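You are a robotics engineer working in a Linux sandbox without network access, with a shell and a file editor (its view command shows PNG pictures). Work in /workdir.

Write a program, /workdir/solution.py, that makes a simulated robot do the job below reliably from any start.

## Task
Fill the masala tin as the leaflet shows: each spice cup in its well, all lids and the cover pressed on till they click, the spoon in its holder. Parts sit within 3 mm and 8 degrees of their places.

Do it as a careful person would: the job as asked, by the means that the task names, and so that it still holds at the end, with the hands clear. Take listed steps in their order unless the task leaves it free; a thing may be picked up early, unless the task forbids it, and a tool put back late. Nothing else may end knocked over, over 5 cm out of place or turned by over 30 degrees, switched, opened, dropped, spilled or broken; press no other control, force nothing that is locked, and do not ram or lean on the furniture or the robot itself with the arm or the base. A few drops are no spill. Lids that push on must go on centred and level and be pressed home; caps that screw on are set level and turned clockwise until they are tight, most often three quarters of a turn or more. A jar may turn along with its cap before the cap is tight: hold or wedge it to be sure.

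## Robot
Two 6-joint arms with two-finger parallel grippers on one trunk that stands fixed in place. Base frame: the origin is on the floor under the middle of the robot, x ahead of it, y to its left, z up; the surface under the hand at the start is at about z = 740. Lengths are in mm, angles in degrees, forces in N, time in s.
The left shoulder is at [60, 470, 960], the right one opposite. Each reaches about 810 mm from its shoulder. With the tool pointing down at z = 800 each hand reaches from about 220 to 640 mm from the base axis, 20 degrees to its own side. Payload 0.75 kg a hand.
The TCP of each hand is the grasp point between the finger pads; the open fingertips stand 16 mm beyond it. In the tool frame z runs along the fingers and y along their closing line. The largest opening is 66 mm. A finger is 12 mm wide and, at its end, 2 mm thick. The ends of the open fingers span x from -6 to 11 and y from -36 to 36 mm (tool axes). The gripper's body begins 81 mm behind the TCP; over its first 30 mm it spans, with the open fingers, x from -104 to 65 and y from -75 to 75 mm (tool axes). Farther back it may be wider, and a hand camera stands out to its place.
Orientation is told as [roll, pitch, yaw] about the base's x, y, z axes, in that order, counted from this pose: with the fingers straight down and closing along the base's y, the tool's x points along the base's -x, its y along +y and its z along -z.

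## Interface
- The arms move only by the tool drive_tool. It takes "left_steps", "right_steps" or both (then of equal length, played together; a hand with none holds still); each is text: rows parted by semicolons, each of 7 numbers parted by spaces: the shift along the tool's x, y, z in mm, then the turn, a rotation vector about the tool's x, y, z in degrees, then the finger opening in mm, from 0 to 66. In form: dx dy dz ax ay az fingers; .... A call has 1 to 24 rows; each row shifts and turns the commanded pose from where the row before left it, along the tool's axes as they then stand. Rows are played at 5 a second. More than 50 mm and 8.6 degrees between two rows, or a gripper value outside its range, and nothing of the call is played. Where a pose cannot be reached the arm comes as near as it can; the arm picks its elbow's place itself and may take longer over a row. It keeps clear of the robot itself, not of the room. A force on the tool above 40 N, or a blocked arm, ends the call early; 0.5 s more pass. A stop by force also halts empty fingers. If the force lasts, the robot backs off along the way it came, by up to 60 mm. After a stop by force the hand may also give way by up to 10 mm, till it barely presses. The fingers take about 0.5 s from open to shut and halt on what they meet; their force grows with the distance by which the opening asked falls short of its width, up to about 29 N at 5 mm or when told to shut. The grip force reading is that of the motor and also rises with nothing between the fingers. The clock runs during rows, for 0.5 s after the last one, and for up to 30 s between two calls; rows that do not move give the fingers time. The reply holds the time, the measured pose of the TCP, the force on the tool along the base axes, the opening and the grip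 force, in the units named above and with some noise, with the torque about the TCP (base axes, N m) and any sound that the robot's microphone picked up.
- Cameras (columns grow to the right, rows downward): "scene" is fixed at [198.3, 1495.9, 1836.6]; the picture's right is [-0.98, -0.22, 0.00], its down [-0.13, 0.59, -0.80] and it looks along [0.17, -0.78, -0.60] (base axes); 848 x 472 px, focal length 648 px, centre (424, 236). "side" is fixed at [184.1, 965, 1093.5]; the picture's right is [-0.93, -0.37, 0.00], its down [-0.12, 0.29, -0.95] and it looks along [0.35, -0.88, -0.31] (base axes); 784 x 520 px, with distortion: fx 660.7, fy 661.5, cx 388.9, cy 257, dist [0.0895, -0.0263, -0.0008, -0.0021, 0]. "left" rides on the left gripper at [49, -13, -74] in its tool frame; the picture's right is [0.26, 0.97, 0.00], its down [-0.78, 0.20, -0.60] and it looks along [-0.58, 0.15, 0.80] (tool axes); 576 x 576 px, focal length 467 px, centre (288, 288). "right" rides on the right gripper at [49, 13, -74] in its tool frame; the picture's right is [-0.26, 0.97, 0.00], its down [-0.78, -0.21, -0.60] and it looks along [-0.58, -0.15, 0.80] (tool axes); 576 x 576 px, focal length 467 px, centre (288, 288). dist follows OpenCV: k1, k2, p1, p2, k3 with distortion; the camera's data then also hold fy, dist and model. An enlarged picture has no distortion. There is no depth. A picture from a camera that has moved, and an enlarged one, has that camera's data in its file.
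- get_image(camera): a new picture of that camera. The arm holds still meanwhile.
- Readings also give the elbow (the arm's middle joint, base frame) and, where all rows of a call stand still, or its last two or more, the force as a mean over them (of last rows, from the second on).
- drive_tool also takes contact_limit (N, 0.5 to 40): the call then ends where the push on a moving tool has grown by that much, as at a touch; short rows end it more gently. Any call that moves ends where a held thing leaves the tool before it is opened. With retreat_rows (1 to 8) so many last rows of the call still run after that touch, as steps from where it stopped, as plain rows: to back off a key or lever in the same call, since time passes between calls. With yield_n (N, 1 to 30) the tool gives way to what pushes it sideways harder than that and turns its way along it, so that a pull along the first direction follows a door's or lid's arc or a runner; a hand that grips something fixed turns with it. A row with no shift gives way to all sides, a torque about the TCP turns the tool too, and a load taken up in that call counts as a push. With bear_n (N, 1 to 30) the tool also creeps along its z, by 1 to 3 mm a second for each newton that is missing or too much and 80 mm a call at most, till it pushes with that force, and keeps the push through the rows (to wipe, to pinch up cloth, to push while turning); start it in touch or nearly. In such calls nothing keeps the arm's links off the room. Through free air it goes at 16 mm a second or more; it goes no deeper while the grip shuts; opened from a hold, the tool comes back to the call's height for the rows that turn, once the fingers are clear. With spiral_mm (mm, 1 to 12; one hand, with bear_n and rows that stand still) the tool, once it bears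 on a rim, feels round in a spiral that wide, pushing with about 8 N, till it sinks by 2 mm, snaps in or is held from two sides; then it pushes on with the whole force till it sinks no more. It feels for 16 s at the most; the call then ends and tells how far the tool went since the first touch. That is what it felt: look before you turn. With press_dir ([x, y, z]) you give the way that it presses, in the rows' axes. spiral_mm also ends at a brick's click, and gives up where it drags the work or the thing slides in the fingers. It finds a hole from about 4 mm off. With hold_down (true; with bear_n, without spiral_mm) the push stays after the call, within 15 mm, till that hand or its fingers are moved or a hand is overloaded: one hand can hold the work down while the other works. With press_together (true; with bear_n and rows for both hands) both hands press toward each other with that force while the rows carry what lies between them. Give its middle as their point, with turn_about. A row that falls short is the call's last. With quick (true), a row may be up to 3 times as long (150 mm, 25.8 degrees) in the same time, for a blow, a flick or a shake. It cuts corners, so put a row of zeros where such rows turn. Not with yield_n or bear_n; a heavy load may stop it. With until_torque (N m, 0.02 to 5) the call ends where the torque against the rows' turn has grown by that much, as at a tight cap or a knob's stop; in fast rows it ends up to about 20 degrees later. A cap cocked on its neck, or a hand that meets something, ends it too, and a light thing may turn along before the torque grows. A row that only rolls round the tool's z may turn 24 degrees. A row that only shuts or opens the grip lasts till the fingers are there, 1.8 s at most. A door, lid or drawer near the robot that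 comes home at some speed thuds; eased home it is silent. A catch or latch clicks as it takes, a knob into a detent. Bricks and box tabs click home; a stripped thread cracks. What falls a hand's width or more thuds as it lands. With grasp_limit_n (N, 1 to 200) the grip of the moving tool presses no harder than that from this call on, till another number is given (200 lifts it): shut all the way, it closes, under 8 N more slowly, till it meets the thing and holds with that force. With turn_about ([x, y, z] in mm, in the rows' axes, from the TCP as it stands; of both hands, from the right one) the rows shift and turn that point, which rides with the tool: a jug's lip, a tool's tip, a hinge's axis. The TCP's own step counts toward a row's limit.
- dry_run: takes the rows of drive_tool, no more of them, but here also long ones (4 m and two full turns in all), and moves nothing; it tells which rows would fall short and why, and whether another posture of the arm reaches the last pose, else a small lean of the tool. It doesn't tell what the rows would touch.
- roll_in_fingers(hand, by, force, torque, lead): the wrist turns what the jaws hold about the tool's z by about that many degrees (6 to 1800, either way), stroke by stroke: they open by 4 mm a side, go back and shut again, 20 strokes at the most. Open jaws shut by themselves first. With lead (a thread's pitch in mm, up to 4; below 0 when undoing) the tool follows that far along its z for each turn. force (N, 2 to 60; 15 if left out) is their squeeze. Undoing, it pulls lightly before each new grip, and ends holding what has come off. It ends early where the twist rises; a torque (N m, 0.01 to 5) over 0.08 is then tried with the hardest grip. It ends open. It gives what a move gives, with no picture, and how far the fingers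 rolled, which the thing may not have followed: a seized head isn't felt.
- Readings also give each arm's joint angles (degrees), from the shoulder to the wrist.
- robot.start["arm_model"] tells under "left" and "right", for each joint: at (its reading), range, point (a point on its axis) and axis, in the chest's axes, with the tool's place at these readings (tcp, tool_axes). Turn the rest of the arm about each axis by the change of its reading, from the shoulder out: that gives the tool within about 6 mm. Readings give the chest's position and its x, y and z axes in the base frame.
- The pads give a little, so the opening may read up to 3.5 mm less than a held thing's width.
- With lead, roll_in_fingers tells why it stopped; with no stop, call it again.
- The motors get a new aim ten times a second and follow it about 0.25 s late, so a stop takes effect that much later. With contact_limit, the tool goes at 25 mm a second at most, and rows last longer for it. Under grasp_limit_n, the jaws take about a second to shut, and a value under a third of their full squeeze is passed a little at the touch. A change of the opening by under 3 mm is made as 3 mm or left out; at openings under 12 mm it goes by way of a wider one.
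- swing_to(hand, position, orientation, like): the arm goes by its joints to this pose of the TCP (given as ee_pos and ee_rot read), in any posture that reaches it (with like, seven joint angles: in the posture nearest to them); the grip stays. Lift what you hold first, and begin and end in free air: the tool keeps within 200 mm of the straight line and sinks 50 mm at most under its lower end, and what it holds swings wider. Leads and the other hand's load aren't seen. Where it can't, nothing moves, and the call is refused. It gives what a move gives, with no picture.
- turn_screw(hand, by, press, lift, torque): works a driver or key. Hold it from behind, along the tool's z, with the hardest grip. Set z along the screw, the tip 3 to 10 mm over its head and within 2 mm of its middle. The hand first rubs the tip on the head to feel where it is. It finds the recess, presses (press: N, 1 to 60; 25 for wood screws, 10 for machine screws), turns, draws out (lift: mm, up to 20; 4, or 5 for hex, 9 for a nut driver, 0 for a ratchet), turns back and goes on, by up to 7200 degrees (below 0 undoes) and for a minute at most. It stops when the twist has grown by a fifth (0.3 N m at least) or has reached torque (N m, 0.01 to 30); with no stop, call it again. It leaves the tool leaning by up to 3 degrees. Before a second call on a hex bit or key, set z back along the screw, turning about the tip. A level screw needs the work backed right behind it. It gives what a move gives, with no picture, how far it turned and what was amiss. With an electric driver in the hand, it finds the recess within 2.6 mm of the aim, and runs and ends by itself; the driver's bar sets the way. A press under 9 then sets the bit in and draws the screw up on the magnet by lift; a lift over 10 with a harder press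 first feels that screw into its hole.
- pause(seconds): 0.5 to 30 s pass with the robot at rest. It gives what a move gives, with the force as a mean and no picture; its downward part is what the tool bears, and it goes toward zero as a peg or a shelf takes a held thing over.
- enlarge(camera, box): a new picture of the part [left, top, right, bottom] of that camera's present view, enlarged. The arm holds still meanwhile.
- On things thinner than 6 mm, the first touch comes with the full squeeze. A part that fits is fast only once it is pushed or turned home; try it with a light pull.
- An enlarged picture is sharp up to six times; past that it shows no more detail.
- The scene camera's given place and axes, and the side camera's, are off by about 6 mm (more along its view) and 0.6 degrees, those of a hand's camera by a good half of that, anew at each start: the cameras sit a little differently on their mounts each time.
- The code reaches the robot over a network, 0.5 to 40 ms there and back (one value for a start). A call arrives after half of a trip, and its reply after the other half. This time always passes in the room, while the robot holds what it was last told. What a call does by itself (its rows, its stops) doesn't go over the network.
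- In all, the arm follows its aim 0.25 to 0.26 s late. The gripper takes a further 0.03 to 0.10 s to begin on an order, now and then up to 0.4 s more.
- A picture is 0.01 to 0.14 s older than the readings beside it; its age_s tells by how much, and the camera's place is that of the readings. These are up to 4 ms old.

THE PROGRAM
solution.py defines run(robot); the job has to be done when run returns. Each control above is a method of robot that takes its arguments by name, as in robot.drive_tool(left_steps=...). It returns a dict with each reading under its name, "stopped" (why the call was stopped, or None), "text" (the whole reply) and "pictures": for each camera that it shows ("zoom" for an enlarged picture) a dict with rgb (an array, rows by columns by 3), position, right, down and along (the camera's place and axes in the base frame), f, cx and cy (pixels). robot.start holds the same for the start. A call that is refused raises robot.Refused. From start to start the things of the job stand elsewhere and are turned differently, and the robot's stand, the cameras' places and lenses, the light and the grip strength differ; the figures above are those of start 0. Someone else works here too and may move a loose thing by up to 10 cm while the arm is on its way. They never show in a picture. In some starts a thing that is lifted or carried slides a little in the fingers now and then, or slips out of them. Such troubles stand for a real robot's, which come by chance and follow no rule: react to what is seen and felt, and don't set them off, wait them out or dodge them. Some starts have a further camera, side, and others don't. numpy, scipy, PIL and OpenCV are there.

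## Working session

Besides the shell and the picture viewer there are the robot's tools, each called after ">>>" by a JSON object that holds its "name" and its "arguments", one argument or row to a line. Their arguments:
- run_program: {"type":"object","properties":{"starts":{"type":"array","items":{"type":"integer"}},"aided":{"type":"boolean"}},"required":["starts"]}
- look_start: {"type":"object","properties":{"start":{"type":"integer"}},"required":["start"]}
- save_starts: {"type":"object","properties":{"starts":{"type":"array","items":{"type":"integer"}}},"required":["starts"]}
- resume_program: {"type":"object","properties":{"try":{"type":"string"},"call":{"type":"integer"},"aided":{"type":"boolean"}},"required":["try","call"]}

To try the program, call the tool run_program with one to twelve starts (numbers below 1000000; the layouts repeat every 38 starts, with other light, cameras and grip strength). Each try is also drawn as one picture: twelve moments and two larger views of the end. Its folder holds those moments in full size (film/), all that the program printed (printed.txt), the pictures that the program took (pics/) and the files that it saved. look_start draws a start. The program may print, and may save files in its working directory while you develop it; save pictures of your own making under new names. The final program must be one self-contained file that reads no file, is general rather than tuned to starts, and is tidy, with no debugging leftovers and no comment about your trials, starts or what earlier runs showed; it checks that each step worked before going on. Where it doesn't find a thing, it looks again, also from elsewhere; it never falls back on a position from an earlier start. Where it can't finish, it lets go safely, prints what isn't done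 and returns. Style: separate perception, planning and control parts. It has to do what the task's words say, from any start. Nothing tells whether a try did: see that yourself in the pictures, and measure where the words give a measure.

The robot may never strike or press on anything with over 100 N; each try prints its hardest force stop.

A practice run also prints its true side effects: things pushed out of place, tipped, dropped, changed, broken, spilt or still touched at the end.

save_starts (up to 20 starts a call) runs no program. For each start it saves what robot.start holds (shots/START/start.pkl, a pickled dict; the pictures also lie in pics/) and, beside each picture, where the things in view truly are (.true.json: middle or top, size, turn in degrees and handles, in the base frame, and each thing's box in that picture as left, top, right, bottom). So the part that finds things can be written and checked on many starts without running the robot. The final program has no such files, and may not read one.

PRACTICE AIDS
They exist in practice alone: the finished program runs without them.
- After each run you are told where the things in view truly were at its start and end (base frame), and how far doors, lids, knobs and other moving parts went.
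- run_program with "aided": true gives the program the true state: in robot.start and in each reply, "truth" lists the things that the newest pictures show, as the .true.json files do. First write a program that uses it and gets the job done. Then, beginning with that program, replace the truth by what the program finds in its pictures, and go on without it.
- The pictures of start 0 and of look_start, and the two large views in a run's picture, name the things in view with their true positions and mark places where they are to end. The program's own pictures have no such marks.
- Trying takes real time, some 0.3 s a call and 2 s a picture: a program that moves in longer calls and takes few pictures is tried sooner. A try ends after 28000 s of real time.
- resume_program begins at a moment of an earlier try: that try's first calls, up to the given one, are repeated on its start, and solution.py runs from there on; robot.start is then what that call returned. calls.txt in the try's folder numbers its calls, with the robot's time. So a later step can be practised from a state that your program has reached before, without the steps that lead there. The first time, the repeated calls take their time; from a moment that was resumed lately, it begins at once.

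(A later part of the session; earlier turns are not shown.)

View /workdir/dev/v/z.png

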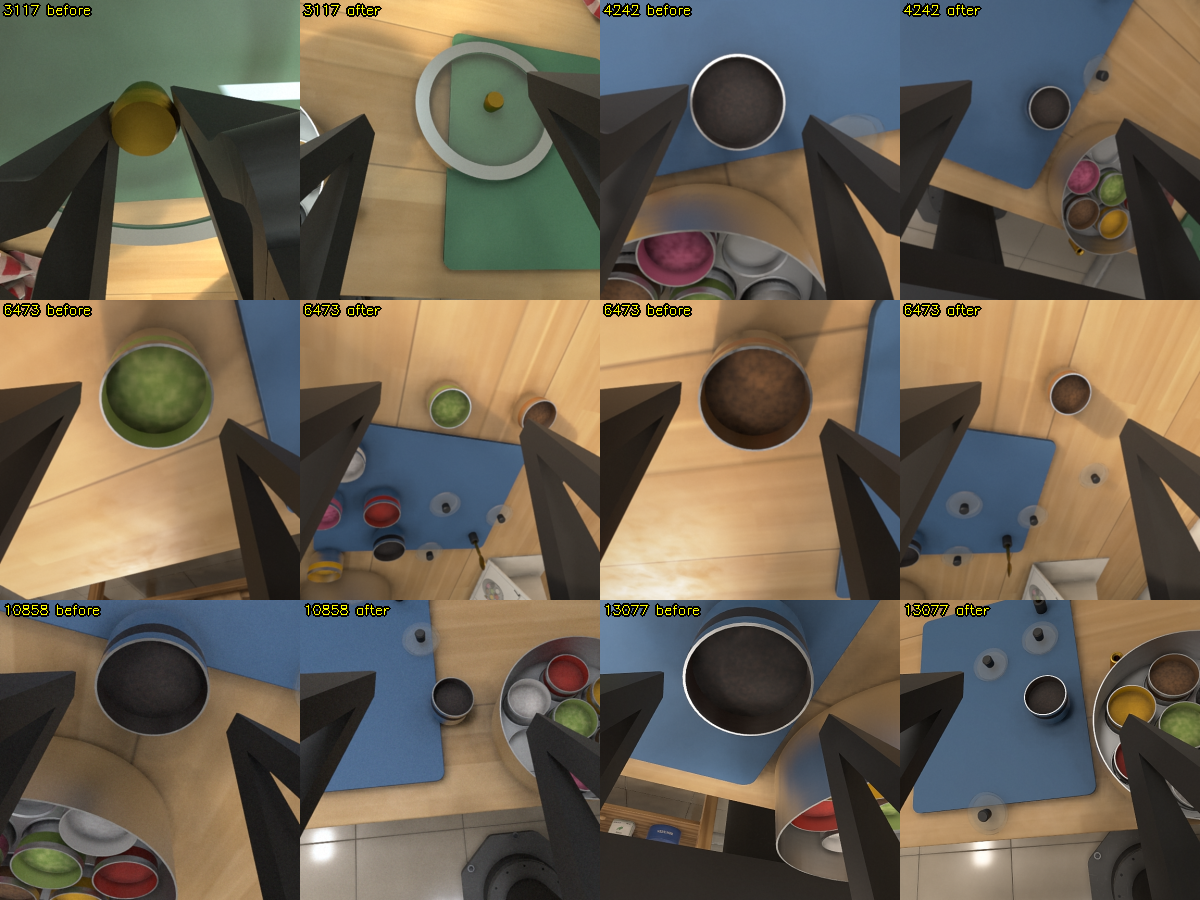

